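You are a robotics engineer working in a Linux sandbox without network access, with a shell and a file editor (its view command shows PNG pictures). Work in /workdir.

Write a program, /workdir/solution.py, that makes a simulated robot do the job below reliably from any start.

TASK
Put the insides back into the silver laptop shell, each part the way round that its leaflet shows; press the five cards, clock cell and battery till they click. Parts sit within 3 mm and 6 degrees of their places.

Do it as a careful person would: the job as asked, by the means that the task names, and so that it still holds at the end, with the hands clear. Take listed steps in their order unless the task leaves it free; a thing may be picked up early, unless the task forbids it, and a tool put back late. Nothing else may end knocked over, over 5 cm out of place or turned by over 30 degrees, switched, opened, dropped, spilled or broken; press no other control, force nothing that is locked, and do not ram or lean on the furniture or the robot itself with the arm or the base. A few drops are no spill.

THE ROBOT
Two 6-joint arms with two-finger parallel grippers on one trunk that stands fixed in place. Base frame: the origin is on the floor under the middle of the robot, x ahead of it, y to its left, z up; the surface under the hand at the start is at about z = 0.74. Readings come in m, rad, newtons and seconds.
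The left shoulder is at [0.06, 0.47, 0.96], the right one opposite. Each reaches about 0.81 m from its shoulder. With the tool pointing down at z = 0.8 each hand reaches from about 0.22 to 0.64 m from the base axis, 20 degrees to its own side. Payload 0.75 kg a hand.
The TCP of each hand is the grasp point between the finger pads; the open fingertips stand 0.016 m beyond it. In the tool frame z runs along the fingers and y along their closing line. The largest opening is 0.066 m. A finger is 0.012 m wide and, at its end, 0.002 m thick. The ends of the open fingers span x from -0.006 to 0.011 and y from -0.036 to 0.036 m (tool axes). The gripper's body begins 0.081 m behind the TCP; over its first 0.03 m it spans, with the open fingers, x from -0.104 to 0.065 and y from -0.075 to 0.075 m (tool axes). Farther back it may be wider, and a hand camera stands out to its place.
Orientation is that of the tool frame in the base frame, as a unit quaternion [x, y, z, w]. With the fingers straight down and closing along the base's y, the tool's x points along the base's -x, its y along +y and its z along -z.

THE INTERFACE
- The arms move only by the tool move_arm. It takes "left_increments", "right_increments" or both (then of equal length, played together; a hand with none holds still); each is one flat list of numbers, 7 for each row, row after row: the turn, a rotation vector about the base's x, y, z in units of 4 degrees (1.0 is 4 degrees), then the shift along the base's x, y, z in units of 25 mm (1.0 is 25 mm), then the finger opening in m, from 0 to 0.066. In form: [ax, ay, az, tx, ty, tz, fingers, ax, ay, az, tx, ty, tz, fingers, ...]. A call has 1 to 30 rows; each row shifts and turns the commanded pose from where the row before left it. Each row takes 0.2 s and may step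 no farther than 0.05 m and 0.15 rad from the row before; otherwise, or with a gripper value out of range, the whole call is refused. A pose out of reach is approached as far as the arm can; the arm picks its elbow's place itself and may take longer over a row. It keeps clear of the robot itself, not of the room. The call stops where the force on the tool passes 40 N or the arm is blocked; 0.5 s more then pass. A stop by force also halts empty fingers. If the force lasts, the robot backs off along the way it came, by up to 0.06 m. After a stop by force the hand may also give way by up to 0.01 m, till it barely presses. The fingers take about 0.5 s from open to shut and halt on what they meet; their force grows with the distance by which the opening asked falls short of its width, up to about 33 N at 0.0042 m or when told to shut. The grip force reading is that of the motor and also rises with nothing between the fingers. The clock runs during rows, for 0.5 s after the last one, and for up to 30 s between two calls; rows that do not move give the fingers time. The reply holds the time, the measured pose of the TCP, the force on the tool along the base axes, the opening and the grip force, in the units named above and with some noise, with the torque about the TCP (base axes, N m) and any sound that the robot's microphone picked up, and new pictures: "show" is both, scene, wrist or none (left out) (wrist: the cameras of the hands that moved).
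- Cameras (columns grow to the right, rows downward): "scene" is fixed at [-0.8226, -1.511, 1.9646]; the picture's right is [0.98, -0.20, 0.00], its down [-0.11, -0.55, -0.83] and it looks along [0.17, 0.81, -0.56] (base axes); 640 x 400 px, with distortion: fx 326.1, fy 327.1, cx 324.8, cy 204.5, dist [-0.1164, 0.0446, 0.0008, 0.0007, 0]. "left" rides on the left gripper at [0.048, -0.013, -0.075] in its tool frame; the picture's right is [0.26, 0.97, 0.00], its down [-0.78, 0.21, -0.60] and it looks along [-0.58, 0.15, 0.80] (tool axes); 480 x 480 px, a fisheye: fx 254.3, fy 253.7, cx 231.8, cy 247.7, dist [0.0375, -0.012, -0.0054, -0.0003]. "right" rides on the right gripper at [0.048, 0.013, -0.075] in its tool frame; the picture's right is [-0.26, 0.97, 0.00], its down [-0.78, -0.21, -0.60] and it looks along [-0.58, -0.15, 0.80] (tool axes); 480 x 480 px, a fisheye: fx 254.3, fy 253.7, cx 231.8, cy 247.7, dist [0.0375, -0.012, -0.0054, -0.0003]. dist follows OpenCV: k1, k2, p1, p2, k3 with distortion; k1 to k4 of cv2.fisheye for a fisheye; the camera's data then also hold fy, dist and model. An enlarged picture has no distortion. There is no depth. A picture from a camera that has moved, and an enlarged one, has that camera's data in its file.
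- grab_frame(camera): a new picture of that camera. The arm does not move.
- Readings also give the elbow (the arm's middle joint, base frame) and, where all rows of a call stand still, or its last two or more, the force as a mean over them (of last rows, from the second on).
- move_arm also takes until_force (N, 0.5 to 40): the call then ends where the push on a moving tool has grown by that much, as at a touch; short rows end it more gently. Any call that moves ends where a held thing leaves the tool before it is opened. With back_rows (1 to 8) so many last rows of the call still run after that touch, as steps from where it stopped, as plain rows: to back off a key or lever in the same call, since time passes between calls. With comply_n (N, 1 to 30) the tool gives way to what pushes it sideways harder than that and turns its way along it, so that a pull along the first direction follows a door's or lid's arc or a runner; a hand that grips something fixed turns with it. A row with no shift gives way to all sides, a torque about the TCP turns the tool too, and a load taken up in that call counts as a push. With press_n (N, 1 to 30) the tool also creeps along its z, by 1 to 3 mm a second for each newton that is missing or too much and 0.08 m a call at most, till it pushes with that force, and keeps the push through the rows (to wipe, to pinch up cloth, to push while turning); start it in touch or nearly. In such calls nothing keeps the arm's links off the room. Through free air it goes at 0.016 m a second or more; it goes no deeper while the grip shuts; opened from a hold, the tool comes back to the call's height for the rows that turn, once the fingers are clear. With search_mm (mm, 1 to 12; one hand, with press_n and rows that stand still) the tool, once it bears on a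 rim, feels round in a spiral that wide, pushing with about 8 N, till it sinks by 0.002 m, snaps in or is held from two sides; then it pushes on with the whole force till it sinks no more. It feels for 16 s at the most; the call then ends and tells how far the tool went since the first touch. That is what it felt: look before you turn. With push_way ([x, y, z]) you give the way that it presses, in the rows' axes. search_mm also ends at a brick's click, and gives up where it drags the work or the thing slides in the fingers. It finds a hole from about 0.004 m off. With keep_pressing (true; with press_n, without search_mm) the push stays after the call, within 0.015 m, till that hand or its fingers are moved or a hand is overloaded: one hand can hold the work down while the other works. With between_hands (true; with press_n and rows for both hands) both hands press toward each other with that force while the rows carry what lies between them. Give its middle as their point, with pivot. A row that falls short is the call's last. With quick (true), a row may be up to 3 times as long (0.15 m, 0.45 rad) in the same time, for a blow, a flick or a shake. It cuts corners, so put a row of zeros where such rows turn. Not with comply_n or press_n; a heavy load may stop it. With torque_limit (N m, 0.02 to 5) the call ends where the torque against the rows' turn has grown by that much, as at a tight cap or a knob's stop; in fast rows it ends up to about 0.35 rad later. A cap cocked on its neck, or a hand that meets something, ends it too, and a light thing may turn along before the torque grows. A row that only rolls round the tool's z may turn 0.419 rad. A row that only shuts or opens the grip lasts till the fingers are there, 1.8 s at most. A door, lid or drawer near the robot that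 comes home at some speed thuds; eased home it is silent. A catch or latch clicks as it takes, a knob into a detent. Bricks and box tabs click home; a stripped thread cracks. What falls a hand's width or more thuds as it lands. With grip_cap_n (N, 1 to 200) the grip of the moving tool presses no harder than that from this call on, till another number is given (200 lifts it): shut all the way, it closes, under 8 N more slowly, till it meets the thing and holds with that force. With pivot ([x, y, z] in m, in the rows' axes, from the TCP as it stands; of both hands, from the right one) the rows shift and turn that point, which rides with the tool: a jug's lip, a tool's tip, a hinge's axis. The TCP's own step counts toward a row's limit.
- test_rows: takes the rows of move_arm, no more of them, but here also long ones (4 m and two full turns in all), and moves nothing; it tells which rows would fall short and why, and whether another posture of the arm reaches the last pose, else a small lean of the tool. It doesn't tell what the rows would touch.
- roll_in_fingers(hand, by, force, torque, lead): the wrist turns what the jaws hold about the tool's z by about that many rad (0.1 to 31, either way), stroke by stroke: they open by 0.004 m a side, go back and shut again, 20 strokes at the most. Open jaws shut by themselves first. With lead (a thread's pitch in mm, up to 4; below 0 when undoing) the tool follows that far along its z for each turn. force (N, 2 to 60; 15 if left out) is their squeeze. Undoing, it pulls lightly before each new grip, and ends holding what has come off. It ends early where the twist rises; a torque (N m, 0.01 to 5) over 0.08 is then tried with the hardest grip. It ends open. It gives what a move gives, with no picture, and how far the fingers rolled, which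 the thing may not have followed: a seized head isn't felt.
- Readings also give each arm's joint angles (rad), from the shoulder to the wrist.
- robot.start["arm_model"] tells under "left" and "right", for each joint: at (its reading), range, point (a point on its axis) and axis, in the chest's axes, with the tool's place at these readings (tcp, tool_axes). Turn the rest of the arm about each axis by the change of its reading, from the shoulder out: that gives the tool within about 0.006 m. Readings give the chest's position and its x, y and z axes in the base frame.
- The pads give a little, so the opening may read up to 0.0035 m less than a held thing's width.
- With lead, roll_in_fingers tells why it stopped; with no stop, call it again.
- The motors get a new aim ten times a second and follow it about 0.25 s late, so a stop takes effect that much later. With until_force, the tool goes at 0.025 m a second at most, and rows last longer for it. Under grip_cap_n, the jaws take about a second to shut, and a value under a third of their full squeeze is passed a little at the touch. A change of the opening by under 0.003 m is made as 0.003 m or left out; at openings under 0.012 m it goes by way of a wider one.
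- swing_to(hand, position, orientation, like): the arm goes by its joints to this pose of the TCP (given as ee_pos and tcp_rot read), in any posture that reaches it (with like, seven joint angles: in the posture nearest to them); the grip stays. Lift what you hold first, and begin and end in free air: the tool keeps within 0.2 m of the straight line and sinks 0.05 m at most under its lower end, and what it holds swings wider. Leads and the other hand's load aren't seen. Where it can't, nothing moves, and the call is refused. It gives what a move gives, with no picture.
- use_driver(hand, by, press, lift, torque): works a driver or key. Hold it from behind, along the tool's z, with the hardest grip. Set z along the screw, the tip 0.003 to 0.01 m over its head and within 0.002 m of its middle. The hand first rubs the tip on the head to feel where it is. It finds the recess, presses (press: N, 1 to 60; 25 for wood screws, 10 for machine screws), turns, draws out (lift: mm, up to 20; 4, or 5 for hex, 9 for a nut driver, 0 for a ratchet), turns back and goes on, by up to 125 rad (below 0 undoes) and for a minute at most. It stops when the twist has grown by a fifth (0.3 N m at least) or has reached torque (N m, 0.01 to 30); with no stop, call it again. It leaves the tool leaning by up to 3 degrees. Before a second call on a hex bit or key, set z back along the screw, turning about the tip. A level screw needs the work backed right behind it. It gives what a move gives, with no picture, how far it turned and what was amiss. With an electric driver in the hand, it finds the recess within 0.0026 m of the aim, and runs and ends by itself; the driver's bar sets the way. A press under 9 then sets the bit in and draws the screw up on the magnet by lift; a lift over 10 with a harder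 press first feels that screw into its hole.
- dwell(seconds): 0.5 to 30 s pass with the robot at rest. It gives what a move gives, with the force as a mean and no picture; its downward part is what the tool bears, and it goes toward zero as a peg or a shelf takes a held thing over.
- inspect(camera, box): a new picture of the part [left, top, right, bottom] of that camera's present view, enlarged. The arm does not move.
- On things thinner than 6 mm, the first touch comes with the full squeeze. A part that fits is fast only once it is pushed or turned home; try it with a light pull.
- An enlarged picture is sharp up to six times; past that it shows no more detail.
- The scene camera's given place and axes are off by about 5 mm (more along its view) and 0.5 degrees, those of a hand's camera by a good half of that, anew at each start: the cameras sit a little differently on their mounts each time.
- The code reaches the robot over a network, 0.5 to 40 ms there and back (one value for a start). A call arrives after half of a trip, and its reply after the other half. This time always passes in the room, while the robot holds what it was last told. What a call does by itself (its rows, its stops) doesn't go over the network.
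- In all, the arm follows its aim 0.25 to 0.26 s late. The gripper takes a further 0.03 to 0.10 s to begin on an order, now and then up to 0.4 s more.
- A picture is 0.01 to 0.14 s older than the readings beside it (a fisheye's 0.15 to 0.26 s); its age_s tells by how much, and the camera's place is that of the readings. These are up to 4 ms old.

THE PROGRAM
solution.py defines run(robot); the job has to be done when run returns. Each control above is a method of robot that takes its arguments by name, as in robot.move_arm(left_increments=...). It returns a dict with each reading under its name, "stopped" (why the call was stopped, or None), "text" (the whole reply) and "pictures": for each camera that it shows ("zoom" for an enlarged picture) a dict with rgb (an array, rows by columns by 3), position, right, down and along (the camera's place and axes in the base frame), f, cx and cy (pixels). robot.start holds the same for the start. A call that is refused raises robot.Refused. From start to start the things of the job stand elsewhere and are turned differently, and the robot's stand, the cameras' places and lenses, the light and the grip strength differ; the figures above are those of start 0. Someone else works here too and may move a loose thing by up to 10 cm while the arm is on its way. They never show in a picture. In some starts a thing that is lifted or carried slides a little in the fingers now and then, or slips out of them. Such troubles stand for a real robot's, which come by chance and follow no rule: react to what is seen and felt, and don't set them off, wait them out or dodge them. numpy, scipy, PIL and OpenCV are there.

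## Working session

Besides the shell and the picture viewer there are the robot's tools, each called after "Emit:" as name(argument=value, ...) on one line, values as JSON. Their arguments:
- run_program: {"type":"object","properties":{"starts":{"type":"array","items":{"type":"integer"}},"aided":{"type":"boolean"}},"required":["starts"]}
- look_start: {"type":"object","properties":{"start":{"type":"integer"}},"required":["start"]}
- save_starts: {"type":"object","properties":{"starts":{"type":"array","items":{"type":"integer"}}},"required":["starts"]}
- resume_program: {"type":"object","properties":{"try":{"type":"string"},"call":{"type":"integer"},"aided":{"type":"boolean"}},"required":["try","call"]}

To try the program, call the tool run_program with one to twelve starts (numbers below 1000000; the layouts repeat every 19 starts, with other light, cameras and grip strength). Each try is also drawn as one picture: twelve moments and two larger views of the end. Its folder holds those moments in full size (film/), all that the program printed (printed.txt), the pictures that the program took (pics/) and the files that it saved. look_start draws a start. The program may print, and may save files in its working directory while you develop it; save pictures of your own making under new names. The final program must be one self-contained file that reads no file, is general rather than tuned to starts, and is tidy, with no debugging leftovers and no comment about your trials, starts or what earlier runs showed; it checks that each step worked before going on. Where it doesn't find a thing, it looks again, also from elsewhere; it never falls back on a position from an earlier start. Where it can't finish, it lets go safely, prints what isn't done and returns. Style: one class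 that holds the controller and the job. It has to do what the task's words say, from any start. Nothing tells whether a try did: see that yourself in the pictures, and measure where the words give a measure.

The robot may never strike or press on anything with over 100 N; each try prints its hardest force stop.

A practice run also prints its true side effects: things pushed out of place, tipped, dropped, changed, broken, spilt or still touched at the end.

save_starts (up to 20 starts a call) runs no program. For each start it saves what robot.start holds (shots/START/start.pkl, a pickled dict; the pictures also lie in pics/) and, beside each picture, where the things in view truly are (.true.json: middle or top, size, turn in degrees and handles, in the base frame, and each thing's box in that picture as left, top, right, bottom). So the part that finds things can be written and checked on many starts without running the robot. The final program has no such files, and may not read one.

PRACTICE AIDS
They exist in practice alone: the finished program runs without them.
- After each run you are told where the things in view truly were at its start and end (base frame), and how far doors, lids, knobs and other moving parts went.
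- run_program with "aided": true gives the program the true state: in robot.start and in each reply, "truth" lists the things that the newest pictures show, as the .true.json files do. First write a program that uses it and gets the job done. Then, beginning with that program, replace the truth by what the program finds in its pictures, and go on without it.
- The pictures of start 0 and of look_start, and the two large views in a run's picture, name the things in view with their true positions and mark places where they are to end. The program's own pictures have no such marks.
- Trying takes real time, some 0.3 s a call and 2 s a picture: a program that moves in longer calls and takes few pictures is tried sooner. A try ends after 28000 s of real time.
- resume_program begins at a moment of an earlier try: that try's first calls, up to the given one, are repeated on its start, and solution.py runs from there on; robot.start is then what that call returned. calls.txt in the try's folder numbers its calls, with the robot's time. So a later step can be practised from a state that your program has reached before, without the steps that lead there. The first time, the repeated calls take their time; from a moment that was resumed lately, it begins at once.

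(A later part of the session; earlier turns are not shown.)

```bash
cd /workdir; cat src/c_vision.py
```

```text
# Seeing. A view is an undistorted picture with its camera's pose; its fourth channel tells what is not hidden.

def project(view, points):
    local = apply(inverse(view.camera), points)
    return local[..., :2] / np.maximum(local[..., 2:], 1e-4) * view.focal + view.centre


def sample(image, pixels):
    pixels = np.clip(pixels, -9, 9999).astype(np.float32)
    return cv2.remap(image, pixels[..., 0], pixels[..., 1], cv2.INTER_LINEAR)


def tones(rgb):
    return np.log(np.asarray(rgb, np.float32) + 14)


def daylight(image, before):
    """How far the tones of the mat lie from its own colour; `before` where too little of it shows."""
    red, green, blue = np.moveaxis(image[::3, ::3, :3], 2, 0)
    mat = (blue - red > .25) & (green - red > .12) & (green > 4.3)
    return np.median(image[::3, ::3, :3][mat], 0) - tones(COLOURS['mat']) if mat.mean() > .15 else before


def make_view(picture, camera, light):
    image = np.dstack([tones(picture['rgb']), np.ones(picture['rgb'].shape[:2], np.float32)])
    return SimpleNamespace(image=image, camera=camera, focal=picture['f'], centre=np.array([picture['cx'], picture['cy']]),
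                           light=daylight(image, light))


def hide(view, bodies):
    """The view with convex bodies, given by their corners, marked as hiding what lies behind them."""
    mask = np.ones(view.image.shape[:2], np.uint8)
    for body in bodies:
        depth = apply(inverse(view.camera), body)[:, 2:] - .015
        ahead = depth[:, 0] > 0
        if ahead.any():
            cuts = body[ahead, None] + (body[~ahead] - body[ahead, None]) * depth[ahead, None] / (depth[ahead, None] - depth[~ahead])
            outline = project(view, np.vstack([body[ahead], cuts.reshape(-1, 3)]))
            cv2.fillConvexPoly(mask, cv2.convexHull(np.int32(np.clip(outline, -3e4, 3e4))), 0)
    image = view.image.copy()
    image[..., 3] *= mask
    return SimpleNamespace(**{**vars(view), 'image': image})


def cast(eye, points):
    """Where the rays from the eye through the points meet the plane z = 0."""
    return eye[:2] + (points[..., :2] - eye[:2]) * eye[2] / np.maximum(eye[2] - points[..., 2:], 1e-3)


def paint(solids, eye, origin, size, step):
    """The face seen at each cell of the plane z = 0: 2 i + 1 on top of solid i, 2 i + 2 on its side, else 0."""
    faces = np.zeros(np.ceil(size[::-1] / step).astype(int) + 1, np.int16)
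    levels = sorted({z for solid in solids for z in (solid.low, solid.high)})

    def fill(points, face):
        outline = np.rint((cast(eye, points) - origin) / step * 8).astype(np.int32)
        cv2.fillConvexPoly(faces, cv2.convexHull(outline), face, shift=3)

    for below, above in zip(levels[:1] + levels, levels):
        for index, solid in enumerate(solids):
            if solid.low <= below < above <= solid.high:
                fill(np.vstack([level(solid, below), level(solid, above)]), 2 * index + 2)
        for index, solid in enumerate(solids):
            if solid.high == above:
                fill(level(solid, above), 2 * index + 1)
    return faces


def edges(solids):
    """Start, end and solid of all level edges, and whether each is an upper one."""
    rings = [(index, level(solid, z), z == solid.high) for index, solid in enumerate(solids) for z in dict.fromkeys((solid.high, solid.low))]
    return (np.vstack([ring for _, ring, _ in rings]), np.vstack([np.roll(ring, -1, 0) for _, ring, _ in rings]),
            np.concatenate([[index] * len(ring) for index, ring, _ in rings]),
            np.concatenate([[upper] * len(ring) for _, ring, upper in rings]))


PROFILE = 4


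def match_edges(solids, place, view, step, reach):
    """For points on the visible edges: how well the picture agrees at each shift across the edge, in steps."""
    start, end, owner, upper = edges(solids)
    length = norm(end - start)
    ends = np.cumsum(length)
    at = np.arange(step, ends[-1], np.clip(ends[-1] / 1200, 2 * step, 7 * step))
    edge = np.searchsorted(ends, at)
    share = 1 - (ends[edge] - at) / length[edge]
    points = start[edge] + (end - start)[edge] * share[:, None]
    normals = np.cross(unit(end - start), UP)[edge]
    eye = apply(inverse(place), view.camera[:3, 3])
    keep = sample(view.image[..., 3], project(view, apply(place, points))[None])[0] > .99
    keep &= (upper[edge] | (((eye - points) * normals).sum(1) > 0)) & (norm(eye - points) < 2.5 * (eye[2] - points[:, 2]))
    if keep.sum() < 8:
        return None
    edge, share, points, normals = edge[keep], share[keep], points[keep], normals[keep]
    spots = cast(eye, points)
    origin = spots.min(0) - (PROFILE + 3) * step
    faces = paint(solids, eye, origin, np.ptp(spots, axis=0) + (2 * PROFILE + 6) * step, step / 3)
    fine = np.arange(-3 * PROFILE - 3, 3 * PROFILE + 4)
    cells = np.rint((spots - origin)[:, None] * 3 / step + fine[:, None] * normals[:, None, :2]).astype(int)
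    faces = faces[cells[..., 1], cells[..., 0]]
    keep = (faces[:, 3 * PROFILE + 1] - 1) // 2 == owner[edge]
    if keep.sum() < 8:
        return None
    edge, share, points, normals, spots, faces = (values[keep] for values in (edge, share, points, normals, spots, faces))

    pixel = np.median(norm(eye - points)) / view.focal
    image = cv2.GaussianBlur(view.image, (0, 0), max(.5, .7 * step / pixel))
    shifts = np.arange(-reach - PROFILE, reach + PROFILE + 1)
    line = np.c_[spots, np.zeros(len(spots))][:, None] + shifts[:, None] * normals[:, None] * step
    real = np.mean([sample(image, project(view, apply(place, line + np.cross(normals, UP)[:, None] * step * side)))
                    for side in (-1, 0, 1)], 0)
    palette = tones([(0, 0, 0)] + [np.multiply(COLOURS[solid.colour], shade) for solid in solids for shade in (1, .45)])
    drawn = palette[faces]
    tops = faces[:, 3:-3:3] % 2 == 1
    light = np.median((real[:, reach:-reach, :3] - drawn[:, 3:-3:3])[tops], 0) if tops.any() else np.zeros(3)
    tint = light - view.light - np.mean(light - view.light)
    drawn += light - tint * max(0, 1 - .12 / (norm(tint) + 1e-6))
    mirrors = np.array([False] + [solid.colour == 'metal' for solid in solids for _ in SIDES])[faces]
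    sheen = palette[faces] + (np.median(real[:, :reach + 2, :3].mean(2), 1)[:, None] - palette[faces].mean(2))[..., None]
    drawn = np.where(mirrors[..., None], sheen, drawn)
    drawn = np.where(((faces == 0) | mirrors & (faces % 2 == 0))[..., None], real[:, -3:, :3].mean(1)[:, None], drawn)
    drawn = gaussian_filter1d(drawn, 2.6, axis=1)[:, 3:-3:3]

    taper = np.hanning(2 * PROFILE + 2)[1:-1]
    expected = np.diff(drawn, axis=1)
    found = sliding_window_view(np.diff(real[..., :3], axis=1), 2 * PROFILE, axis=1)
    contrast = np.einsum('ntc,ntc,t->n', expected, expected, taper)[:, None]
    energy = np.einsum('nkct,nkct,t->nk', found, found, taper)
    scores = np.einsum('ntc,nkct,t->nk', expected, found, taper) / np.sqrt((contrast + 1e-6) * (energy + .03 * contrast + 4e-4))
    clear = sliding_window_view(real[..., 3], 2 * PROFILE + 1, axis=1)[..., 1:-1].min(2) > .95
    keep = clear[:, reach] & (contrast[:, 0] > np.where(mirrors.any(1), .003, .012))
    depth = eye[2] - points[:, 2:]
    pull = (normals + UP * ((points - eye) * normals).sum(1)[:, None] / depth) * eye[2] / depth / step
    return SimpleNamespace(scores=(scores * clear)[keep], rows=np.c_[pull, np.cross(points, pull)][keep], owner=owner[edge][keep],
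                           edge=edge[keep], share=share[keep], points=points[keep]) if keep.sum() >= 8 else None


def pick_peaks(scores, expected, spread):
    """The best shift near the expected one in each row of scores, and its score."""
    reach, rows = scores.shape[1] // 2, np.arange(len(scores))
    before, middle, after = scores[:, :-2], scores[:, 1:-1], scores[:, 2:]
    shifts = np.arange(1 - reach, reach) + np.clip((after - before) / np.maximum(4 * middle - 2 * before - 2 * after, 1e-6), -.5, .5)
    peaks = np.where((middle >= before) & (middle > after), np.maximum(middle, 0), 0)
    best = np.argmax(peaks ** 3 / (1 + ((shifts - expected[:, None]) / spread) ** 2), 1)
    return shifts[rows, best], peaks[rows, best]


def best_slide(scores, rows, doubt):
    """The shift and turn in the plane, out of a lattice of them, that brings the most edges into agreement."""
    reach = scores.shape[1] // 2
    span = np.minimum(reach / np.maximum(np.percentile(np.abs(rows), 90, axis=0), 1e-9), 2.5 * doubt)
    lattice = np.mgrid[-1:1:13j, -1:1:13j, 0:1, 0:1, 0:1, -1:1:9j].reshape(6, -1).T * span
    shifts = np.clip(np.rint(lattice @ rows.T).astype(int), -reach - 1, reach + 1)
    gains = np.pad(np.maximum(scores, 0) ** 3, ((0, 0), (1, 1)))
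    return lattice[np.argmax(gains[np.arange(len(rows)), shifts + reach + 1].sum(1) - np.square(lattice / doubt).sum(1) / 2)]


def fit(solids, guess, views, doubt, error=4 * MM):
    """Fits a shape's pose to its edges in the views. `doubt` is the guess's spread along and about its own axes."""
    finest = max(.2 * MM, min(1.25 * apply(inverse(guess), view.camera[:3, 3])[2] / view.focal for view in views))
    coarsest = max(error / 8, finest)
    steps = np.geomspace(coarsest, finest, int(np.log(coarsest / finest) / np.log(2.2) + 1.9))
    place, prior = guess, np.diag(1 / np.square(doubt))
    for stage, step in enumerate([coarsest, *steps[1:], finest]):
        matches = [match for view in views for match in [match_edges(solids, place, view, step, 6 if stage else 10)] if match]
        if not matches:
            return SimpleNamespace(pose=guess, quality=0, count=0, information=np.zeros((6, 6)))
        scores, rows, owner = (np.concatenate([getattr(match, key) for match in matches]) for key in ('scores', 'rows', 'owner'))
        back = difference(inverse(place) @ guess, np.eye(4))
        change = np.zeros(6) if stage else best_slide(scores, rows, np.array(doubt))
        for spread in (3, 3, 2, 2, 1.5, 1, .8, .8):
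            shifts, peaks = pick_peaks(scores, rows @ change, spread)
            weights = np.clip(2 * peaks - .7, 0, 1) / (1 + ((shifts - rows @ change) / spread) ** 2) ** 2 / (2 + len(rows) / 100)
            information = rows.T * weights @ rows
            change = np.linalg.solve(information + prior, rows.T * weights @ shifts + prior @ back)
        place = place @ nudged(np.eye(4), change)
    agrees = (peaks > .55) & (np.abs(shifts - rows @ change) < 1.8)
    weights = 1 / np.sqrt(np.bincount(owner)[owner] + 4)
    return SimpleNamespace(pose=place, quality=agrees @ weights / weights.sum(), count=agrees.sum(), information=information)


def refit(solids, guess, views, doubt, error=4 * MM):
    """A fit that, as long as it comes out poor, is begun anew from beside the guess."""
    best = fit(solids, guess, views, doubt, error)
    score = 1.45 * best.quality * best.count
    for x, y in ((1, 0), (-1, 0), (0, 1), (0, -1)):
        if best.quality < .75:
            again = fit(solids, guess @ flat(.7 * error * x, .7 * error * y, 0), views, doubt, error / 2)
            if again.quality * again.count > score:
                best, score = again, again.quality * again.count
    return best


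def doubts(kind, shift, height, tilt, yaw):
    """The spread of a guess. The round cell shows no turn, and a plate on edge shows little of its height and tilt."""
    if 'upright' in kind:
        shift, height, tilt = shift + .002, height / 5, tilt / 5
    return [shift, shift, height, tilt, tilt, .001 if 'cell' in kind else yaw]


def rectified(view, place, xs, ys):
    """The view on a grid in a plane."""
    scale = view.focal / norm(view.camera[:3, 3] - place[:3, 3])
    image = cv2.GaussianBlur(view.image, (0, 0), max(.3, .45 * (xs[1] - xs[0]) * scale))
    return sample(image, project(view, apply(place, np.dstack([*np.meshgrid(xs, ys), np.zeros((len(ys), len(xs)))]))))


def marking(view, solid, place):
    """How sharply the tones on top of a solid change."""
    xs, ys = (np.arange(-.8 * half, .8 * half, .25 * MM) for half in solid.outline.max(0))
    image = rectified(view, place @ flat(0, 0, solid.high), xs, ys)
    seen = (cv2.erode(image[..., 3], np.ones((9, 9))) > .99) & (np.hypot(*np.meshgrid(xs / xs[0], ys / ys[0])) < 1)
    return np.percentile(np.abs(image[..., 1] - cv2.GaussianBlur(image[..., 1], (0, 0), 3))[seen], 98) if seen.any() else 0


def face_up(view, found):
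    return found.quality > .55 and marking(view, SHAPES[found.kind][0], found.pose) > (.04 if found.kind == 'cell' else .12)


def handedness(view, place):
    """How much more a hinge looks like the right one than like the left one, in standard deviations."""
    view = hide(view, [apply(place, corners([solid])) for solid in SHAPES['hinge'][1:]])
    image = rectified(view, place @ flat(0, 0, .002), MM * np.arange(-15, 16), MM * np.arange(-17, 18))
    seen = cv2.erode(np.float32(image[..., 3] > .99), np.ones((3, 3)))
    fine, coarse = (cv2.GaussianBlur(image[..., 1] * seen, (0, 0), size) / (cv2.GaussianBlur(seen, (0, 0), size) + 1e-6)
                    for size in (.7, 2.5))
    pattern = np.vstack([-MOTTLING[::-1, ::-1], np.zeros((7, 15)), MOTTLING]) * seen[1::2, 1::2]
    return (np.tanh((fine - coarse) / .015)[1::2, 1::2] * pattern).sum() / (np.linalg.norm(pattern) + 1e-6)


SHINY = ('silver', 'steel', 'metal', 'chrome', 'brass', 'black', 'soot')
HUES = np.float32([[1 / 3, 1, 0], [1 / 3, -1, -1], [1 / 3, 0, 1]])


def survey(view, centre, half, step):
    """The hues on a level square round a point, the light taken from the mat."""
    image = rectified(view, pose(centre), *[np.arange(-half, half, step)] * 2)
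    hues = np.moveaxis((image[..., :3] - view.light) @ HUES, 2, 0).astype(np.float16, order='C')
    return SimpleNamespace(hues=hues, seen=image[..., 3] > .99, known=np.zeros_like(hues[0]), origin=centre - (half, half, 0), step=step)


def likeness(plan, name):
    """How much each cell of a survey is like a colour or, without a name, like the background."""
    known = np.float32(plan.known)
    if not name:
        return np.max([likeness(plan, 'mat'), likeness(plan, 'pink'), known], 0)
    hue = tones(COLOURS[name]) @ HUES
    spread = np.float32([.3 if name in SHINY else .22, *(.06 + .12 * norm(hue[1:])) * np.array([1, 1.3])])
    like = plan.seen / (1 + np.square((plan.hues - hue[:, None, None]) / spread[:, None, None]).sum(0) / 5) ** 2
    return np.where(known > 0, like * np.clip(.25 + 3 * (like - known), .25, 1), like)


def discount(plan, eye, things):
    """Makes what a survey shows of known things count as background."""
    solids = join(moved(thing.solids, flat(0, 0, -plan.origin[2]) @ thing.pose) for thing in things)
    cells = len(plan.seen)
    faces = paint(solids, eye - UP * plan.origin[2], plan.origin[:2], np.full(2, cells * plan.step), plan.step)[:cells, :cells]
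    colours = np.array([-1] + [list(COLOURS).index(solid.colour) for solid in solids for _ in SIDES])[faces]
    for index, name in enumerate(COLOURS):
        if index in colours:
            like = likeness(SimpleNamespace(hues=plan.hues, seen=plan.seen, known=0), name)
            plan.known = np.maximum(plan.known, np.float16(like * cv2.dilate(np.uint8(colours == index), np.ones((5, 5)))))


@cache
def stencils(kind, step):
    """For each turn of a shape and each of its colours: plus where the colour should be, minus round about."""
    solids = SHAPES[kind]
    radius = norm(corners(solids)[:, :2]).max()
    cells = 2 * int(radius / step + 4.5) + 1
    middle = (4 * cells - 1) / 2
    faces = paint(solids, UP * 99, np.full(2, -middle * step / 4), np.full(2, cells * step), step / 4)[:4 * cells, :4 * cells]
    names = np.array([''] + [solid.colour for solid in solids for _ in SIDES])[faces]
    around = cv2.dilate(np.uint8(faces > 0), np.ones((25, 25))) > 0
    areas = {name: around & (names == name) for name in sorted(set(names.flat)) if (names == name).sum() > 16 * 14}
    shares = np.sqrt([area.sum() for area in areas.values()])
    weights = np.dstack([area / area.sum() - .7 * (around & ~area) / (around & ~area).sum() for area in areas.values()])
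    weights = 16 * weights.astype(np.float32)
    yaws = np.linspace(0, 360, 4 * int(radius / step * .7 + 1), endpoint=False)
    turned = (cv2.warpAffine(weights, cv2.getRotationMatrix2D((middle, middle), -yaw, 1), weights.shape[:2]) for yaw in yaws)
    turned = [cv2.split(cv2.resize(stencil, (cells, cells), interpolation=cv2.INTER_AREA)) for stencil in turned]
    return list(areas), shares / shares.sum(), np.radians(yaws), turned


def summits(scores, count, radius):
    """The highest scores that lie apart from each other, with their columns and rows."""
    for _ in range(count):
        row, column = np.unravel_index(scores.argmax(), scores.shape)
        yield scores[row, column], column, row
        cv2.circle(scores, (int(column), int(row)), int(radius), -1, -1)


def search(kind, plan, count=2):
    """The places in a survey that look most like a kind of thing, as (score, x, y, yaw)."""
    radius = norm(corners(SHAPES[kind])[:, :2]).max()
    shrink = max(1, int(np.sqrt(radius * .7 * MM) / 2.2 / plan.step + .5))
    step = plan.step * shrink
    names, shares, yaws, turned = stencils(kind, round(step, 5))
    size = len(plan.seen) // shrink
    layers = [likeness(plan, name)[:size * shrink, :size * shrink] for name in names]
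    layers = [np.pad(cv2.resize(layer, (size, size), interpolation=cv2.INTER_AREA), len(turned[0][0]) // 2) for layer in layers]
    scores = np.float32([sum(share * np.log(.08 + np.maximum(cv2.matchTemplate(layer, stencil, cv2.TM_CCORR), 0))
                             for layer, stencil, share in zip(layers, stencil_set, shares)) for stencil_set in turned])
    return [(score, *plan.origin[:2] + np.array([column, row]) * step + (step - plan.step) / 2, yaws[scores[:, row, column].argmax()])
            for score, column, row in summits(np.exp(scores.max(0)), count, .7 * radius / step)]


def circles(view, centre, half, count=2):
    """The same for the cell, which mirrors the room and is known by its round outline alone."""
    step = .7 * MM
    line = np.arange(-half, half, step)
    image = rectified(view, pose(centre), line, line)
    slopes = np.array([100 * cv2.Sobel(image[..., :3], -1, *order) for order in ((1, 0), (0, 1))])
    dx, dy = np.int16(np.take_along_axis(slopes, np.square(slopes).sum(0).argmax(2)[None, ..., None], 3)[..., 0])
    lines = (cv2.Canny(dx, dy, 10, 20, L2gradient=True) > 0) & (cv2.erode(image[..., 3], np.ones((5, 5))) > .99)
    y, x = np.mgrid[-18:19, -18:19] * step
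    ring = np.clip(2 - np.abs(np.hypot(x, y) - .01) / (.65 * MM), 0, 1) / 100
    scores = sum(cv2.filter2D(np.float32(lines * wave(2 * np.arctan2(dy, dx))), -1, ring * wave(2 * np.arctan2(y, x)))
                 for wave in (np.cos, np.sin))
    return [(score, centre[0] + line[column], centre[1] + line[row], 0.) for score, column, row in summits(scores, count, 12)]
```

```bash
cd /workdir; cat src/m_motion.py src/n_look.py
```

```text
WIDEST, AROUND_PLATE = .066, .04
TABLE = .74
ROOM = .26
TIP = pose((.003, 0, .0165))
LENS = {'left': np.array([.045, -.013, -.0915]), 'right': np.array([.045, .013, -.0915])}
LANDMARKS = MM * np.array([(-115, 80, 8), (110, 85, 8), (-115, -25, 8), (135, -90, 8), (55, -80, 8), (45, 45, 8), (-80, -95, 8)])
POSTURES = (0, 5), (0, -20), (0, 42), (70, 18), (140, -8), (-70, 30), (-140, -8), (0, 30), (35, 42)
ERROR_SPREAD = np.r_[np.tile([.02, .01, .01, .04, .04, .04, .003, .003, .003, .006, .006, .006], 2), .1, .1, .001, .0002, .0002, .2]
SWEEP = (.29, .13), (.48, .11), (.67, .11), (.67, .32), (.48, .32), (.29, .32), (.29, .53), (.48, .53), (.67, .53)
# Points of the gripper that have to keep before the face of the robot's stand, or above its top and the arms' bases on it.
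BULK = MM * np.array([*product((-105, 55), (-20, 20), (-110, -134, -158)), *product((-24, 21), (-65, 65), (-35, -78, -121))])
STAND, STAND_TOP, BASE_TOP = .181, .845, .891
TUCKED = .3, 1.85, 0, 1
PARKED = {hand: pose((.3, SHOULDER[hand][1], .93), tool_axes(0)) for hand in HANDS}


class LaptopAssembler:
    """Puts the parts back into the laptop. A step that does not work out raises a RuntimeError and is tried anew."""

    def __init__(self, robot):
        self.robot = robot
        self.reading = robot.start
        self.troubles = RuntimeError, ValueError, cv2.error, robot.Refused
        self.offsets = {hand: np.zeros(6) for hand in HANDS}
        self.mount = {hand: np.eye(4) for hand in HANDS}
        self.optics = {hand: (picture['f'], (picture['cx'], picture['cy']), self.lens(hand, picture))
                       for hand in HANDS for picture in [robot.start['pictures'][hand]]}
        self.table = TABLE
        self.shell = SimpleNamespace(kind='shell', solids=SHAPES['shell'], pose=None)
        self.parts = []
        for kind, base, x, y, z, yaw in STEPS:
            base = next(thing for thing in (self.shell, *self.parts) if thing.kind == base)
            self.parts.append(SimpleNamespace(kind=kind, solids=SHAPES[kind], pose=None, base=base, placed=False, clicked=False,
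                                              trouble='its turn did not come', lying=None, shunned=[], misses=0,
                                              home=flat(x * MM, y * MM, z * MM, yaw * DEG)))
        self.clutter = []
        self.mat = None
        self.bare = []
        self.barred = []
        self.tried_berths = []
        self.dropped = set()
        self.clicks = 0
        self.held = {hand: None for hand in HANDS}
        self.light = {hand: 0 for hand in HANDS}
        self.blur = {hand: 5 * MM for hand in HANDS}
        self.opening = {hand: WIDEST for hand in HANDS}
        self.aim = {hand: self.joints(hand) + slack(hand, self.joints(hand))[0] for hand in HANDS}

    # Moving. All poses are those of the point between the fingertips.

    def joints(self, hand):
        rough = np.array(self.reading[hand + '_joint angles'])[[0, 1, 3, 4, 5, 6]] * MIRROR[hand]
        tool = pose(self.reading[hand + '_ee_pos'], Rotation.from_quat(self.reading[hand + '_tcp_rot']).as_matrix())
        fine = backward(hand, tool, rough)
        return fine if np.abs(fine - rough).max() < .03 else rough

    def tip(self, hand):
        return forward(hand, self.joints(hand) + self.offsets[hand])[0] @ TIP

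    def solve(self, hand, tip, near=None):
        return backward(hand, tip @ inverse(TIP), near) - self.offsets[hand]

    def line(self, hand, goals, pace, start=None, near=None):
        """Joint angles along straight lines through the goals, one set for each row."""
        start, path = (self.tip(hand), [self.joints(hand)]) if start is None else (start, [near])
        for goal in goals:
            step = difference(goal, start)
            count = int(max(norm(step[:3]) / pace, norm(step[3:]) / min(.11, 10 * pace))) + 1
            for share in np.arange(1, count + 1) / count:
                path.append(self.solve(hand, nudged(start, step * share), path[-1]))
                if np.isnan(path[-1]).any():
                    raise RuntimeError('out of reach')
            start = goal
        return path[1:]

    def play(self, hand, path, push=None, opening=None, wait=0, free=True, **options):
        """Follows joint angles, aiming ahead by the joints' sag and friction and by the force to push with."""
        if opening is not None:
            self.opening[hand] = float(np.clip(opening, 0, WIDEST))
        start = before = self.joints(hand)
        sense, aims = np.zeros(6), []
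        for q, force in zip(path, np.broadcast_to(np.zeros(3) if push is None else push, (len(path), 3))):
            sense = np.clip(sense + (q - before) / .0007, -1, 1)
            sag, band = slack(hand, q)
            aims.append(q + sag + band * sense + force @ forward(hand, q)[1][:3] / STIFFNESS)
            before = q
        stopped = self.send(hand, aims + [aims[-1] if aims else self.aim[hand]] * wait, options)
        q = self.joints(hand)
        sag, band = slack(hand, q)
        if free and not stopped:
            slid = (q - start) * sense > .0015
            lead = self.aim[hand] - q - sag
            self.aim[hand] = self.aim[hand] + .7 * (np.where(slid, band * sense, np.clip(lead, -band, band)) - lead)
        return stopped

    def send(self, hand, aims, options):
        rows, before = [], forward(hand, self.aim[hand])[0]
        for aim in aims:
            after = forward(hand, aim)[0]
            step = difference(after, before)
            count = int(max(norm(step[:3]) / .048, norm(step[3:]) / .145)) + 1
            rows += [[*step[3:] / count / (4 * DEG), *step[:3] / count / .025, self.opening[hand]]] * count
            before = after
        for first in range(0, len(rows), 30):
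            increments = [float(value) for row in rows[first:first + 30] for value in row]
            self.reading = self.robot.move_arm(**{hand + '_increments': increments}, **options)
            self.clicks += any(sound in self.reading['text'] for sound in ('snap', 'click'))
            if self.reading['stopped']:
                self.aim[hand] = self.joints(hand)
                if self.held[hand] and 'left the tool' in self.reading['stopped']:
                    self.lose(hand)
                return self.reading['stopped']
        self.aim[hand] = aims[-1]

    def move(self, hand, *goals, pace=.02, **options):
        return self.play(hand, self.line(hand, goals, pace), **options)

    def steering(self, hand, goal):
        """What the held part, or else the fingertips, lack to a goal in x, y, z and turn, and the joint steps for each of these.
        The shoulder does the upright part, and the wrist, which has the least friction, the rest."""
        place = self.tip(hand) @ self.held[hand].place if self.held[hand] else self.tip(hand)
        tool, jacobian = forward(hand, self.joints(hand) + self.offsets[hand])
        jacobian[:3] += np.cross(jacobian[3:].T, (place - tool)[:3, 3]).T
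        steps, rows = np.eye(6)[:, [1, 3, 4, 5]], [0, 1, 2, 5]
        return difference(goal, place)[rows], steps @ np.linalg.inv((jacobian @ steps)[rows])

    def bearing(self, hand):
        """The upward force that the shoulder feels, its own friction included."""
        force = np.array(self.reading.get(hand + '_mean force', self.reading[hand + '_ft_force']))
        lever = apply(self.tip(hand), (0, 0, -HAND)) - SHOULDER[hand]
        return force[2] - lever[2] * (force[:2] @ lever[:2]) / (lever[:2] @ lever[:2])

    def hover(self, hand, tip):
        """Comes down slowly to a pose; gives the bearing beyond which the hand can be taken to touch something."""
        self.move(hand, tip, pace=.004, wait=2)
        heavy = self.held[hand] and HANDLING[self.held[hand].part.kind].squeeze > 50
        return np.clip(self.bearing(hand), 0 if heavy else 2.2, 4) + 2.5

    def lower(self, hand, goal, stop, rim, touch):
        """Lets the hand down to a height over a goal, or till it touches, and gives the height reached.
        It is lined up with the goal by the time that it passes the height of a rim."""
        patience = 5
        for _ in range(40):
            miss, steps = self.steering(hand, goal)
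            height = -miss[2]
            if height < stop + .4 * MM or self.bearing(hand) > touch:
                break
            sink = min(height - stop, max(1.1 * MM, (height - (rim if height > rim - 1.5 * MM else max(stop, 0))) / 2))
            sink = min(sink, 3 * MM) if self.held[hand] else sink
            if height < rim - 1.5 * MM and self.held[hand]:
                miss *= 0
            elif patience and rim < height < rim + 2.5 * MM and norm(miss[:2]) + .02 * abs(miss[3]) > .45 * MM:
                sink, patience = 0, patience - 1
            self.send(hand, [self.aim[hand] + steps @ (miss * (.7, .7, 0, .7) - (0, 0, sink, 0))] * 3, {})
            if "robot's body" in self.reading['text']:
                self.barred.append(self.tip(hand))
                raise RuntimeError('the arm would meet the robot')
        return height

    def hop(self, hand, goal, rise):
        """Lifts the hand a little and leaves it ready to come down toward a goal."""
        miss, steps = self.steering(hand, goal)
        aim = self.aim[hand] + steps @ (miss * (1, 1, 0, 1) + (0, 0, rise, 0))
        over = aim + steps[:, 2] * 1.5 * MM - 2 * slack(hand, self.joints(hand))[1] * (0, 1, 0, 0, 0, 0)
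        self.send(hand, [over, over, (over + aim) / 2, aim, aim, aim], {})

    def headroom(self, hand, tips):
        """How far the gripper keeps from the robot's own stand, as a share of a safe distance."""
        x, y, z = np.moveaxis(apply(tips, BULK), -1, 0)
        top = np.where(np.abs(y - SHOULDER[hand][1]) < .06, BASE_TOP, STAND_TOP)
        return np.minimum(np.maximum((x - STAND) / .02, (z - top) / .04).min(-1), 1)

    def allowed(self, hand, tips, margin=.02):
        """Whether the arm reaches poses with its gripper clear of the table and of the robot's own stand."""
        free = self.headroom(hand, tips) > 0
        for tip in self.barred:
            free &= (norm((tips - tip)[..., :3, 3]) > .04) | (norm(norm((tips - tip)[..., :3, :3])) > .3)
        lowest = (tips[..., 2, :3] @ BODY.T).min(-1) + tips[..., 2, 3]
        return free & (lowest > self.table + .022) & (leeway(self.solve(hand, tips)) > margin)

    def ceiling(self, points, reach):
        """A height that is safely above all that lies within reach of some points."""
        tops = [apply(thing.pose, corners(thing.solids))[:, 2].max() for thing in self.things(*self.clutter)
                if norm(points[..., :2] - thing.pose[:2, 3]).min() < reach]
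        top = max(tops, default=self.table)
        return top + np.clip(.6 * (top - self.table), .018, .035)

    def bulk(self, hand, tips):
        """Points of a hand and of its load at some poses."""
        hold = self.held[hand]
        load = [apply(hold.place, corners(hold.part.solids))] if hold else []
        return apply(tips, np.vstack([gripper(self.opening[hand]), *load]))

    def brushes(self, hand, tips):
        """Whether a hand or its load would come near the leaflet at some poses."""
        return clearance(self.bulk(hand, tips), [thing for thing in self.clutter if thing.kind == 'leaflet']) < .012

    def raised(self, hand, tip, height):
        """A pose with the hand and its load above a height, drawn in as far as the arm's reach needs."""
        rise = max(0, height - self.bulk(hand, tip)[:, 2].min())
        inward = unit((SHOULDER[hand] - tip[:3, 3]) * (1, 1, 0))
        for back in np.arange(0, .15, .005):
            goal = shifted(tip, UP * rise + inward * back)
            if leeway(self.solve(hand, goal)) > -.01:
                return goal
        return tip

    def arc(self, hand, start, goal, first, height):
        """Joint angles along a straight line above a height, with the wrist turning the way that its joints allow."""
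        last = self.solve(hand, goal)
        if np.isnan(last).any():
            raise RuntimeError('out of reach')
        count = int(max(norm(goal[:3, 3] - start[:3, 3]) / .035, np.abs(last - first).max() / .12)) + 1
        path = []
        for share in np.arange(1, count + 1) / count:
            q = first + share * (last - first)
            axes = forward(hand, q + self.offsets[hand])[0][:3, :3]
            straight = self.solve(hand, self.raised(hand, pose(start[:3, 3] + share * (goal - start)[:3, 3], axes), height), q)
            path.append(straight if leeway(straight) > -.01 else q)
        return path

    def crossing(self, hand, start, goal, first, height):
        """An arc or, where the leaflet stands in its way, three of them by way of poses with the arm drawn in."""
        path = self.arc(hand, start, goal, first, height)
        if self.brushes(hand, np.array([forward(hand, q + self.offsets[hand])[0] @ TIP for q in path])).any():
            stops = [self.raised(hand, forward(hand, np.r_[q[0], TUCKED, q[5]])[0] @ TIP, height) for q in (first, path[-1])]
            path = [first]
            for before, after in pairwise([start, *stops, goal]):
                path += self.arc(hand, before, after, path[-1], height)
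        return path

    def travel(self, hand, goal, **options):
        """Takes a hand to a pose, above everything on the table and with the other hand out of the way."""
        other = HANDS[hand == 'left']
        if norm(self.tip(other)[:2, 3] - goal[:2, 3]) < .36 and norm(self.tip(other)[:3, 3] - PARKED[other][:3, 3]) > .05:
            self.travel(other, PARKED[other])
        start = self.tip(hand)
        step = difference(goal, start)
        if norm(step[:2]) < .012 and norm(step[3:]) < .15:
            return self.move(hand, goal, **options)
        hold = self.held[hand]
        reach = .12 + (norm(corners(hold.part.solids)).max() if hold else .08)
        height = max(self.table + (.042 if hold else .075), self.ceiling(np.linspace(start[:2, 3], goal[:2, 3], 20), reach))
        first, last = (self.raised(hand, tip, height) for tip in (start, goal))
        path = self.line(hand, [first, first], .015) if first[2, 3] > start[2, 3] else []
        path += self.crossing(hand, first, last, path[-1] if path else self.joints(hand), height)
        path += self.line(hand, [last, goal], .015, last, path[-1]) if last[2, 3] > goal[2, 3] else []
        if self.play(hand, path, **options):
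            raise RuntimeError('the %s arm was stopped on its way' % hand)

    # Looking.

    def lens(self, hand, picture):
        """The pose of a picture's camera relative to the fingertips, before calibration."""
        axes = np.transpose([picture['right'], picture['down'], picture['along']])
        return pose(LENS[hand], forward(hand, self.joints(hand))[0][:3, :3].T @ axes)

    def snapshot(self, hand, point, size):
        """An enlarged view round a point from where the hand is now."""
        (focal, centre, lens), tip = self.optics[hand], self.tip(hand)
        ray = apply(inverse(tip @ self.mount[hand] @ lens), point)
        half = np.clip(focal * np.arctan(size / 2 / norm(ray)), 45, 200)
        middle = centre + unit(ray[:2]) * focal * np.arctan2(norm(ray[:2]), ray[2])
        middle = np.clip(middle, half, 480 - half)
        picture = self.robot.inspect(camera=hand, box=[int(edge) for edge in (*(middle - half), *(middle + half))])['pictures']['zoom']
        joints, given = self.joints(hand), self.lens(hand, picture)
        view = make_view(picture, tip @ self.mount[hand] @ given, self.light[hand])
        vars(view).update(hand=hand, joints=joints, given=given, point=point, size=size)
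        self.light[hand] = view.light
        return hide(view, fingers(tip, self.reading[hand + '_finger_gap'], self.blur[hand]))

    def look(self, point, size, hands=HANDS, distance=.12, wish=None, tilt=.15):
        """Moves a hand's camera over a point and takes a view. `wish` is a heading, from straight out, and a lean."""
        options, floor = [], max(self.table + .058, self.ceiling(point, .16) - .015)
        for hand in hands:
            outward = np.arctan2(*(point - SHOULDER[hand])[1::-1])
            wished = tool_axes(outward + wish[0] * DEG, wish[1] * DEG) if wish else None
            for heading in outward + np.radians([0, 35, -35, 70, -70, 105, -105, 140, -140]):
                for lean in np.radians([-20, -8, 5, 18, 30, 42]):
                    axes = tool_axes(heading, lean)
                    ray = axes @ (-np.sin(tilt), 0, np.cos(tilt))
                    tip = point - axes @ LENS[hand] - ray * max(distance, size * .9)
                    tip = pose(tip + ray / ray[2] * max(0, floor - tip[2]), axes)
                    if self.allowed(hand, tip, .05) and not self.brushes(hand, tip[None])[0]:
                        travel = norm(self.solve(hand, tip) - self.joints(hand))
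                        options.append((norm(turn_vector(axes @ wished.T)) if wish else np.arccos(-ray[2]) + .1 * travel, hand, tip))
        if not options:
            raise RuntimeError('no place to look from')
        _, hand, tip = min(options, key=lambda option: option[0])
        self.travel(hand, tip, wait=3, opening=WIDEST)
        return self.snapshot(hand, point, size)

    def find_shell(self, hand):
        """A first view of the whole shell, and the shell's pose in it."""
        for x, y in ((.39, .04), (.45, -.1), (.45, .18), (.3, 0)):
            point = np.array([x, y, self.table + .006])
            view = self.look(point, .42, [hand], tilt=.1)
            fits = [fit(SHAPES['shell'], flat(x, y, self.table, yaw + half), [view], [.02] * 3 + [.06] * 3, .025)
                    for _, x, y, yaw in search('shell', survey(view, point, .33, .003), 3) for half in (0, np.pi)]
            best = max(fits, key=lambda found: found.quality * found.count)
            if best.quality > .65 and best.count > 120:
                return view, best
        raise RuntimeError('the shell was not found')

    def calibrate(self):
        """Finds the shell, the joints' offsets and the cameras' mounts from views of the shell in many postures."""
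        sightings, errors = [], np.zeros(30)
        for hand in HANDS:
            sightings.append(self.find_shell(hand))
            origin = self.shell.pose if hand != HANDS[0] else flat(*sightings[0][1].pose[:2, 3], TABLE, yaw_of(sightings[0][1].pose))
            errors = self.adjust(sightings, errors * (np.arange(30) < 24), origin)
            marks = apply(self.shell.pose, LANDMARKS)
            marks = marks[np.argsort(norm(marks - SHOULDER[hand]))]
            for mark, wish in zip(marks[[1, 0, 2, 3, 0, 1, 0, 4, 2]], POSTURES):
                view = self.look(mark, .16, [hand], wish=wish)
                found = fit(SHAPES['shell'], self.shell.pose, [view], [.005] * 3 + [.02] * 3, 3 * MM + 2.5 * self.blur[hand])
                if found.quality > .65 and found.count > 80:
                    sightings.append((view, found))
                    errors = self.adjust(sightings, errors, origin)
                    self.blur[hand] = max(.5 * MM, .65 * self.blur[hand])
            if self.blur[hand] > .6 * MM:
                raise RuntimeError('the %s arm could not be calibrated' % hand)

    def adjust(self, sightings, errors, origin):
        """Solves for both arms' joint offsets and camera mounts and for the shell's shift from `origin`."""
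        measured = []
        for view, found in sightings:
            camera = inverse(found.pose) @ view.camera
            focus = pose(camera[:3, 3] - camera[:3, 2] * camera[2, 3] / camera[2, 2])
            lever = np.eye(6)
            lever[:3, 3:] = np.cross(focus[:3, 3], np.eye(3))
            spread = lever @ np.linalg.inv(found.information + np.eye(6)) @ lever.T + np.diag([.3 * MM] * 3 + [.0015] * 3) ** 2
            measured.append((view, inverse(camera) @ focus, inverse(focus), np.linalg.inv(np.linalg.cholesky(spread))))

        def unpack(values, hand):
            first, place = 12 * HANDS.index(hand), pose(LENS[hand])
            return values[first:first + 6], nudged(place, values[first + 6:first + 12]) @ inverse(place)

        def misses(values):
            arms, shell = {hand: unpack(values, hand) for hand in HANDS}, inverse(nudged(origin, values[24:]))
            return np.concatenate([values / ERROR_SPREAD] + [
                weight @ difference(back @ shell @ forward(view.hand, view.joints + arms[view.hand][0])[0] @ TIP
                                    @ arms[view.hand][1] @ view.given @ focus, np.eye(4))
                for view, focus, back, weight in measured])

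        errors = least_squares(misses, errors, loss='soft_l1', f_scale=2, x_scale=.001, ftol=1e-4).x
        for hand in HANDS:
            self.offsets[hand], self.mount[hand] = unpack(errors, hand)
        self.shell.pose = nudged(origin, errors[24:])
        self.table = self.shell.pose[2, 3]
        return errors
```

```bash
cd /workdir; cat src/o_find.py src/p_plan.py src/z_job.py
```

```text
    # Finding the parts.

    def things(self, *without):
        """Everything that is known to lie on the table."""
        without = [*without, *(hold.part for hold in self.held.values() if hold)]
        return [thing for thing in (self.shell, *self.parts, *self.clutter)
                if thing.pose is not None and all(thing is not other for other in without)]

    def assembly(self, base, without=None):
        """A thing and all the parts that it holds."""
        return [base] + join(self.assembly(part, without) for part in self.parts
                             if part.base is base and part.placed and part is not without)

    def masked(self, views, part, *others):
        """The views without what stands higher than a part, and without the brackets that could be taken for its edges."""
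        top = self.middle(part)[2] + MM
        bodies = [apply(thing.pose, corners([solid])) for thing in self.things(part, *others, *self.clutter)
                  for solid in thing.solids[thing.kind in ('shell', 'board'):]
                  if thing.pose[2, 3] + solid.high > top or thing is self.shell and solid.colour == part.solids[0].colour]
        return [hide(view, bodies) for view in views]

    def recognise(self, kind, guess, views, error, method=fit):
        """The best fit of a kind of part near a guess, whichever way round it lies."""
        uneven = clearance(apply(guess, corners(SHAPES[kind]))[None] - UP * .03, [self.shell, *self.clutter])[0] < .003
        doubt, fits = doubts(kind, error, .004, .1 if kind == 'pipe' or uneven and FALLEN.get(kind, kind) in self.dropped else .03, .1), []
        for name in [name for name in FALLEN if FALLEN[name] == FALLEN.get(kind)] or [kind]:
            length, width, _ = np.ptp(corners(SHAPES[name]), axis=0)
            alike = name in EQUAL_TURNS or name in FALLEN or 'upright' in name
            for yaw in range(0, 180 if alike else 360, 90 if abs(length - width) < .0045 and 'cell' not in name else 180):
                fits.append(method(SHAPES[name], guess @ flat(0, 0, 0, yaw * DEG), views, doubt, error))
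                fits[-1].kind = name
        return max(fits, key=lambda found: found.quality + .02 * (found is fits[0]))

    def spot(self, part, views):
        """Seeks a part in wide views, passing over the places where other parts are known to be.
        The cell is too small there for its pose to be fitted."""
        tiny, error = 'cell' in part.kind, .003 if part.kind in FALLEN else .005
        candidates = [(*candidate, view) for view in views
                      for candidate in (circles(view, view.point, view.size / 2) if tiny else search(part.kind, view.plan))]
        alike = ['blower'] if tiny else PINCHES if part.kind in FALLEN else THIN if part.kind in THIN else [part.kind]
        taken = [(other.pose[:2, 3], .006 if other.placed and other.kind in THIN else .02) for other in self.things(part) if other.kind in alike]
        tried, best, beyond = [], None, .06 if part.pose is None else .14
        for score, x, y, yaw, view in sorted(candidates, key=lambda candidate: -candidate[0]):
            if score < .27 or best and score < best.score or len(tried) > 5:
                break
            if any(norm(spot - (x, y)) < radius for spot, radius in taken + tried) or cv2.pointPolygonTest(self.mat, (x, y), True) < -beyond:
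                continue
            tried.append((np.array([x, y]), .02))
            point, eye = np.array([x, y, view.point[2]]), view.camera[:3, 3]
            near = sorted((other for other in views if np.abs(project(other, point) - 240).max() < 220),
                          key=lambda other: unit(point - other.camera[:3, 3])[2])[:3]
            under, top = (self.surface(points, part) for points in (point, apply(flat(x, y, 0, yaw), .7 * footprint(part.solids))))
            padded = part.kind in THIN and under > self.surface(point, part, *self.clutter)
            for z in [self.table + PEDESTAL] * int(padded) + [under] + [top] * int(top > under + .003 and part.kind in self.dropped):
                guess = flat(*(eye + (point - eye) * (eye[2] - z - part.solids[0].high) / (eye[2] - point[2]))[:2], z, yaw)
                found = SimpleNamespace(pose=guess, quality=1) if tiny else self.recognise(part.kind, guess, near, error)
                found.score = score * min(1, found.quality / .75)
                if found.quality > .45 and (not best or (found.score, found.quality) > (best.score, best.quality)):
                    best = found
        if best and best.score > (.75 if tiny else .27 if best.quality > .8 else .36):
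            part.pose = best.pose
            return True
        return False

    def surface(self, points, *without):
        """The height of whatever lies under a point or under several."""
        heights = self.table + np.arange(0, .03, .001)
        free = clearance(np.atleast_2d(points) * (1, 1, 0) + heights[:, None, None] * UP, self.things(*without)) > 0
        return heights[np.argmax(free)]

    def overview(self, x, y, size=.38):
        view = self.look(np.array([x, y, self.table + .008]), size, [HANDS[int(y < 0)]], tilt=0)
        view.plan = survey(view, view.point, size / 2, .001)
        discount(view.plan, view.camera[:3, 3], self.assembly(self.shell) + self.bare)
        return view

    def sweep(self):
        """Looks over the whole table and finds the parts that are not in their places."""
        views = [self.overview(x, y * side) for side in SIDES for x, y in SWEEP]
        self.chart(views)
        loose = [(part, part.pose) for part in self.parts if not part.placed and not part.lying]
        for part, _ in loose:
            part.pose = None
        for part, before in sorted(loose, key=lambda pair: -self.span(pair[0])):
            if not self.spot(part, views):
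                part.pose = before
        return views

    def chart(self, views):
        """Finds the mat, the pink pads and the leaflet."""
        step, origin = .004, np.array([.1, -.8])
        shares, total = np.zeros((2, 400, 400)), np.full((400, 400), 1e-9)
        for view in views:
            plan = survey(view, np.array([.9, 0, self.table]), .8, step)
            ground = np.dstack([*np.meshgrid(*(origin[:, None] + np.arange(400) * step)), np.full((400, 400), self.table)])
            weight = plan.seen * unit(ground - view.camera[:3, 3])[..., 2] ** 16
            shares += weight * [likeness(plan, 'mat'), likeness(plan, 'pink')]
            total += weight

        def patches(mask, size):
            mask = cv2.morphologyEx(np.uint8(mask), cv2.MORPH_OPEN, np.ones((size, size)))
            outlines = cv2.findContours(mask, cv2.RETR_EXTERNAL, cv2.CHAIN_APPROX_SIMPLE)[0]
            return [origin + outline[:, 0] * step for outline in outlines if cv2.contourArea(outline) > 200]

        def thing(kind, outline, slabs):
            outline = cv2.convexHull(np.float32(outline))[:, 0] / MM
            solids = join(prism(outline + (back, 0), 0, high, 'white') for back, high in slabs)
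            return SimpleNamespace(kind=kind, solids=solids, pose=flat(0, 0, self.table))

        mat, pink = shares / total > .35
        self.mat = cv2.convexHull(np.float32(np.vstack(patches(mat, 7))))
        self.bare = [SimpleNamespace(solids=box(500, side * 200, 800, 400, 0, 0, 'slate'), pose=flat(0, edge, self.table))
                     for side, edge in zip(SIDES, (self.mat[..., 1].min(), self.mat[..., 1].max()))]
        inside = cv2.fillConvexPoly(np.zeros((400, 400), np.uint8), np.int32((self.mat - origin) / step), 1) > 0
        pink = cv2.morphologyEx(np.uint8(pink & inside), cv2.MORPH_CLOSE, np.ones((5, 5))) > 0
        high = PEDESTAL / MM if all(part.placed for part in self.parts if part.kind in THIN) else 5.5
        self.clutter = [thing('pad', cv2.boxPoints(cv2.minAreaRect(np.float32(outline))), [(0, high)]) for outline in patches(pink, 3)]
        self.clutter += [thing('leaflet', outline, [(.3 * high - 12, high) for high in range(40, 360, 40)])
                         for outline in patches(inside & ~mat & ~pink & (total > 1e-6), 17) if outline[:, 0].min() > .6]

    # Planning.

    def strain(self, hand, tips, blind=False):
        """How awkward poses are for an arm and for its camera; infinite where it cannot take them."""
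        above = flat(0, 0, .03) @ tips
        spare = np.minimum(leeway(self.solve(hand, tips)), leeway(self.solve(hand, above)) + .05)
        slant = np.arccos(tips[..., 2, :3] @ unit(LENS[hand]))
        cost = .08 / np.maximum(spare, .01) + np.square(np.maximum(0, slant / DEG - 40) / 15) + 5 * np.square(1 - self.headroom(hand, tips))
        return np.where((spare > .05) & (blind | (slant < 63 * DEG)) & self.allowed(hand, tips), cost, np.inf)

    def crowding(self, part, place, options):
        """The cost of each grip on a part at a place, from the room that the fingers have there."""
        room = clearance(apply(place, options.points), self.things(part))
        return np.where(room > .1 * MM, .8 * MM / (np.maximum(room, 0) + .5 * MM), np.inf)

    def strains(self, places, options):
        """The strain by place, hand and grip."""
        return np.stack([self.strain(hand, places[..., None, :, :] @ options.tips, options.rough) for hand in HANDS], -2)

    def efforts(self, part, place, options):
        return self.strains(place, options) + self.crowding(part, place, options)

    def giving(self, part, home, options):
        """The cost by hand and grip of putting a part in its place. A fallen one is to be tipped over instead, which takes
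        a grip that leans far back, best at the end that goes up; the jack always goes over toward its own x."""
        if part.kind not in FALLEN:
            return self.efforts(part, part.base.pose @ home, options)
        back = options.tips[:, :3, 0]
        able = (back[:, 2] > .38) & ((back[:, 0] < -.5) | (FALLEN[part.kind] != 'jack'))
        return np.tile(np.where(able, 7 - 12 * back[:, 2] + 40 * (back * options.tips[:, :3, 3]).sum(1), np.inf), (2, 1))

    def free_places(self, part):
        """Poses where a part could be put down for a while, on the mat or on the shell's floor."""
        spots = [(x, y, 0) for x in np.arange(-.45, .46, .03) for y in np.arange(-.33, .34, .03) if abs(x) > .2 or abs(y) > .14]
        spots += [(x, y, .004) for x in np.arange(-.16, .17, .02) for y in np.arange(-.093, .1, .0155)]
        spots = [spot for spot in spots for x, y, _ in [apply(self.shell.pose, spot)]
                 if .245 < x < .68 and cv2.pointPolygonTest(self.mat, (x, y), True) > .045]
        places = self.shell.pose @ np.array([flat(*spot, yaw * DEG) for spot in spots for yaw in range(0, 360, 30)])
        points = apply(places, footprint(part.solids, max(.008, norm(corners(part.solids)).max() / 5))) - UP * .02
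        fittings = SimpleNamespace(solids=self.shell.solids[1:], pose=self.shell.pose)
        free = clearance(points, [fittings, *self.things(part, self.shell)]) > .007
        return places[free & ((np.repeat(np.array(spots)[:, 2], 12) > 0) | (clearance(points, [self.shell]) > .007))]

    def tow_path(self, part, place):
        return np.array([nudged(part.pose, difference(place, part.pose) * share) for share in np.linspace(.1, 1, 7)])

    def tow_places(self, part):
        """Poses that a part can be dragged to in a straight line, giving a wide berth to the hinges, which topple easily."""
        paths = np.array([self.tow_path(part, nudged(part.pose, (x, y, 0, 0, 0, yaw * DEG))) for x in np.arange(-.14, .03, .02)
                          for y in np.arange(-.24, .25, .03) for yaw in range(-60, 61, 15)])
        points = apply(paths, footprint(part.solids, .02)) - UP * .02
        wide = clearance(points, [other for other in self.loose(part) if other.kind == 'hinge'], .025)
        return paths[(clearance(points, self.things(part)).min(1) > .006) & (wide.min(1) >= wide[:, 0]), -1]

    def route(self, part, options, taking, away=None):
        """The cheapest next leg of a part's way: a hand, a grip, and the place to put it down at (None for its own).
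        With `away` it is only to be put aside, far from that point."""
        rough, homes = options.rough[0], [part.home @ flat(0, 0, 0, yaw * DEG) for yaw in EQUAL_TURNS.get(part.kind, [0])]
        thin = FALLEN.get(part.kind, part.kind) in THIN
        aside, towed, detour = rough or away is not None, rough and part.kind in TOWING, 6 if thin else 3
        costs = taking + np.array([self.giving(part, home, options) for home in homes]) + (np.inf if aside else 0)
        turned, hand, grip = np.unravel_index(costs.argmin(), costs.shape)
        best = SimpleNamespace(cost=costs.min(), hand=HANDS[hand], grip=grip, relay=None, home=homes[turned])
        places = [] if best.cost < detour + 2 else self.tow_places(part) if towed else self.free_places(part)
        if away is not None:
            places = places[(norm(places[:, :3, 3] - away) > ROOM + .01) & (places[:, 2, 3] < self.table + .002)]
        if len(places):
            later = grips(part.kind)
            giving = np.min([self.giving(part, home, later) for home in homes], 0)
            giving = np.minimum(giving, 8 if aside and np.isfinite(giving).any() else np.inf) + later.costs
            hopes = np.concatenate([(self.strains(some, options) + taking).min((1, 2)) + (self.strains(some, later) + giving).min((1, 2))
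                                    for some in np.array_split(places, len(places) // 40 + 1)])
            for count, index in enumerate(np.argsort(hopes)[:300]):
                if hopes[index] + detour >= best.cost or count > 20 and best.relay is not None:
                    break
                place = places[index]
                costs = taking + self.efforts(part, shifted(place, UP * 1.5 * MM * thin), options)
                for midway in self.tow_path(part, place) if towed else ():
                    costs = costs + self.efforts(part, midway, options) / 100
                cost = costs.min() + (self.efforts(part, place, later) + giving).min() + detour
                if cost < best.cost:
                    hand, grip = np.unravel_index(costs.argmin(), costs.shape)
                    best = SimpleNamespace(cost=cost, hand=HANDS[hand], grip=grip, relay=place)
        best.tip, best.width, best.rough, best.towed = options.tips[best.grip], options.widths[best.grip], rough, towed
        return best

    def plan(self, part, away=None):
        """How to take a part and where to, if at all. One that cannot be pinched well is first brought nearer with a rough grip."""
        for rough in (False, True):
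            options = grips(part.kind, rough)
            taking = self.efforts(part, part.pose, options) + options.costs
            taking += sum(2.5 * np.exp(-np.square(options.tips - tip).sum((1, 2)) / .2) for tip in part.shunned)
            keep = np.flatnonzero(np.isfinite(taking).any(0))
            if len(keep):
                options = SimpleNamespace(**{key: values[keep] for key, values in vars(options).items()})
                leg = self.route(part, options, taking[:, keep], away)
                if np.isfinite(leg.cost):
                    return leg

    # The job.

    def done(self, part):
        return part.placed and (part.clicked or part.kind not in CLICKING)

    def due(self, part):
        """Whether the parts that go under one are in."""
        return all(other.placed for other in self.parts if other.kind in UNDER.get(part.kind, []))

    def let_go(self):
        """Puts down whatever is held, where it was taken from, and lifts the hands."""
        for hand in HANDS:
            with suppress(*self.troubles):
                if self.held[hand]:
                    self.put_down(hand, self.held[hand].part.pose)
            with suppress(*self.troubles):
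                if self.held[hand]:
                    self.release(hand)
                elif self.tip(hand)[2, 3] < self.table + .04:
                    self.withdraw(hand)

    def recover(self, part):
        """After a setback: frees the hands and looks how things stand."""
        self.let_go()
        with suppress(*self.troubles):
            home = (part.base.pose @ part.home)[:3, 3]
            self.follow_shell((self.shell.pose[:3, 3] + 2 * home) / 3)
            if part.pose is not None and not part.lying and norm(part.pose[:2, 3] - home[:2]) < .008:
                self.inspect(part)

    def work_on(self, part):
        """Goes on with one part until it is done or has had too many setbacks."""
        attempts, patience = (32, 8) if part.kind in PLATES or part.lying else (14, 6)
        setbacks = presses = 0
        for _ in range(attempts):
            try:
                if part.placed and presses < 2:
                    presses += 1
                    self.press(part)
                else:
                    part.trouble, presses = 'it would not go into its place', 0
                    self.clear_place(part)
                    self.pair_off(part)
                    self.locate(part)
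                    (self.coax if part.kind in PLATES else self.fetch)(part)
            except self.troubles as trouble:
                part.trouble, setbacks = str(trouble), setbacks + 1
                self.recover(part)
            if self.done(part) or setbacks >= patience or part.pose is None:
                return

    def review(self):
        """Looks again at the parts that are neither latched nor covered."""
        for part in self.parts:
            if part.placed and part.kind not in (*CLICKING, *sum(UNDER.values(), [])):
                part.trouble = 'it has not stayed in its place'
                with suppress(*self.troubles):
                    self.inspect(part)

    def assemble(self, parts, rounds):
        for _ in range(rounds):
            self.sweep()
            for part in parts:
                if not self.done(part) and self.due(part):
                    if part.kind == 'caddy':
                        self.sweep()
                    self.work_on(part)
            self.review()
            if all(map(self.done, parts)):
                return

    def run(self):
        """The tall hinges are easily knocked out, so they wait till all else is in."""
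        try:
            self.calibrate()
            self.assemble([part for part in self.parts if part.kind != 'hinge'], 3)
            self.assemble(self.parts, 2)
        except self.troubles as trouble:
            print('The work broke off: %s.' % trouble)
        self.let_go()
        for hand in HANDS:
            with suppress(*self.troubles):
                self.travel(hand, PARKED[hand], opening=WIDEST)
        for part in self.parts:
            if not self.done(part):
                print('Not done: the %s (%s).' % (part.kind, part.trouble))


def run(robot):
    LaptopAssembler(robot).run()
```

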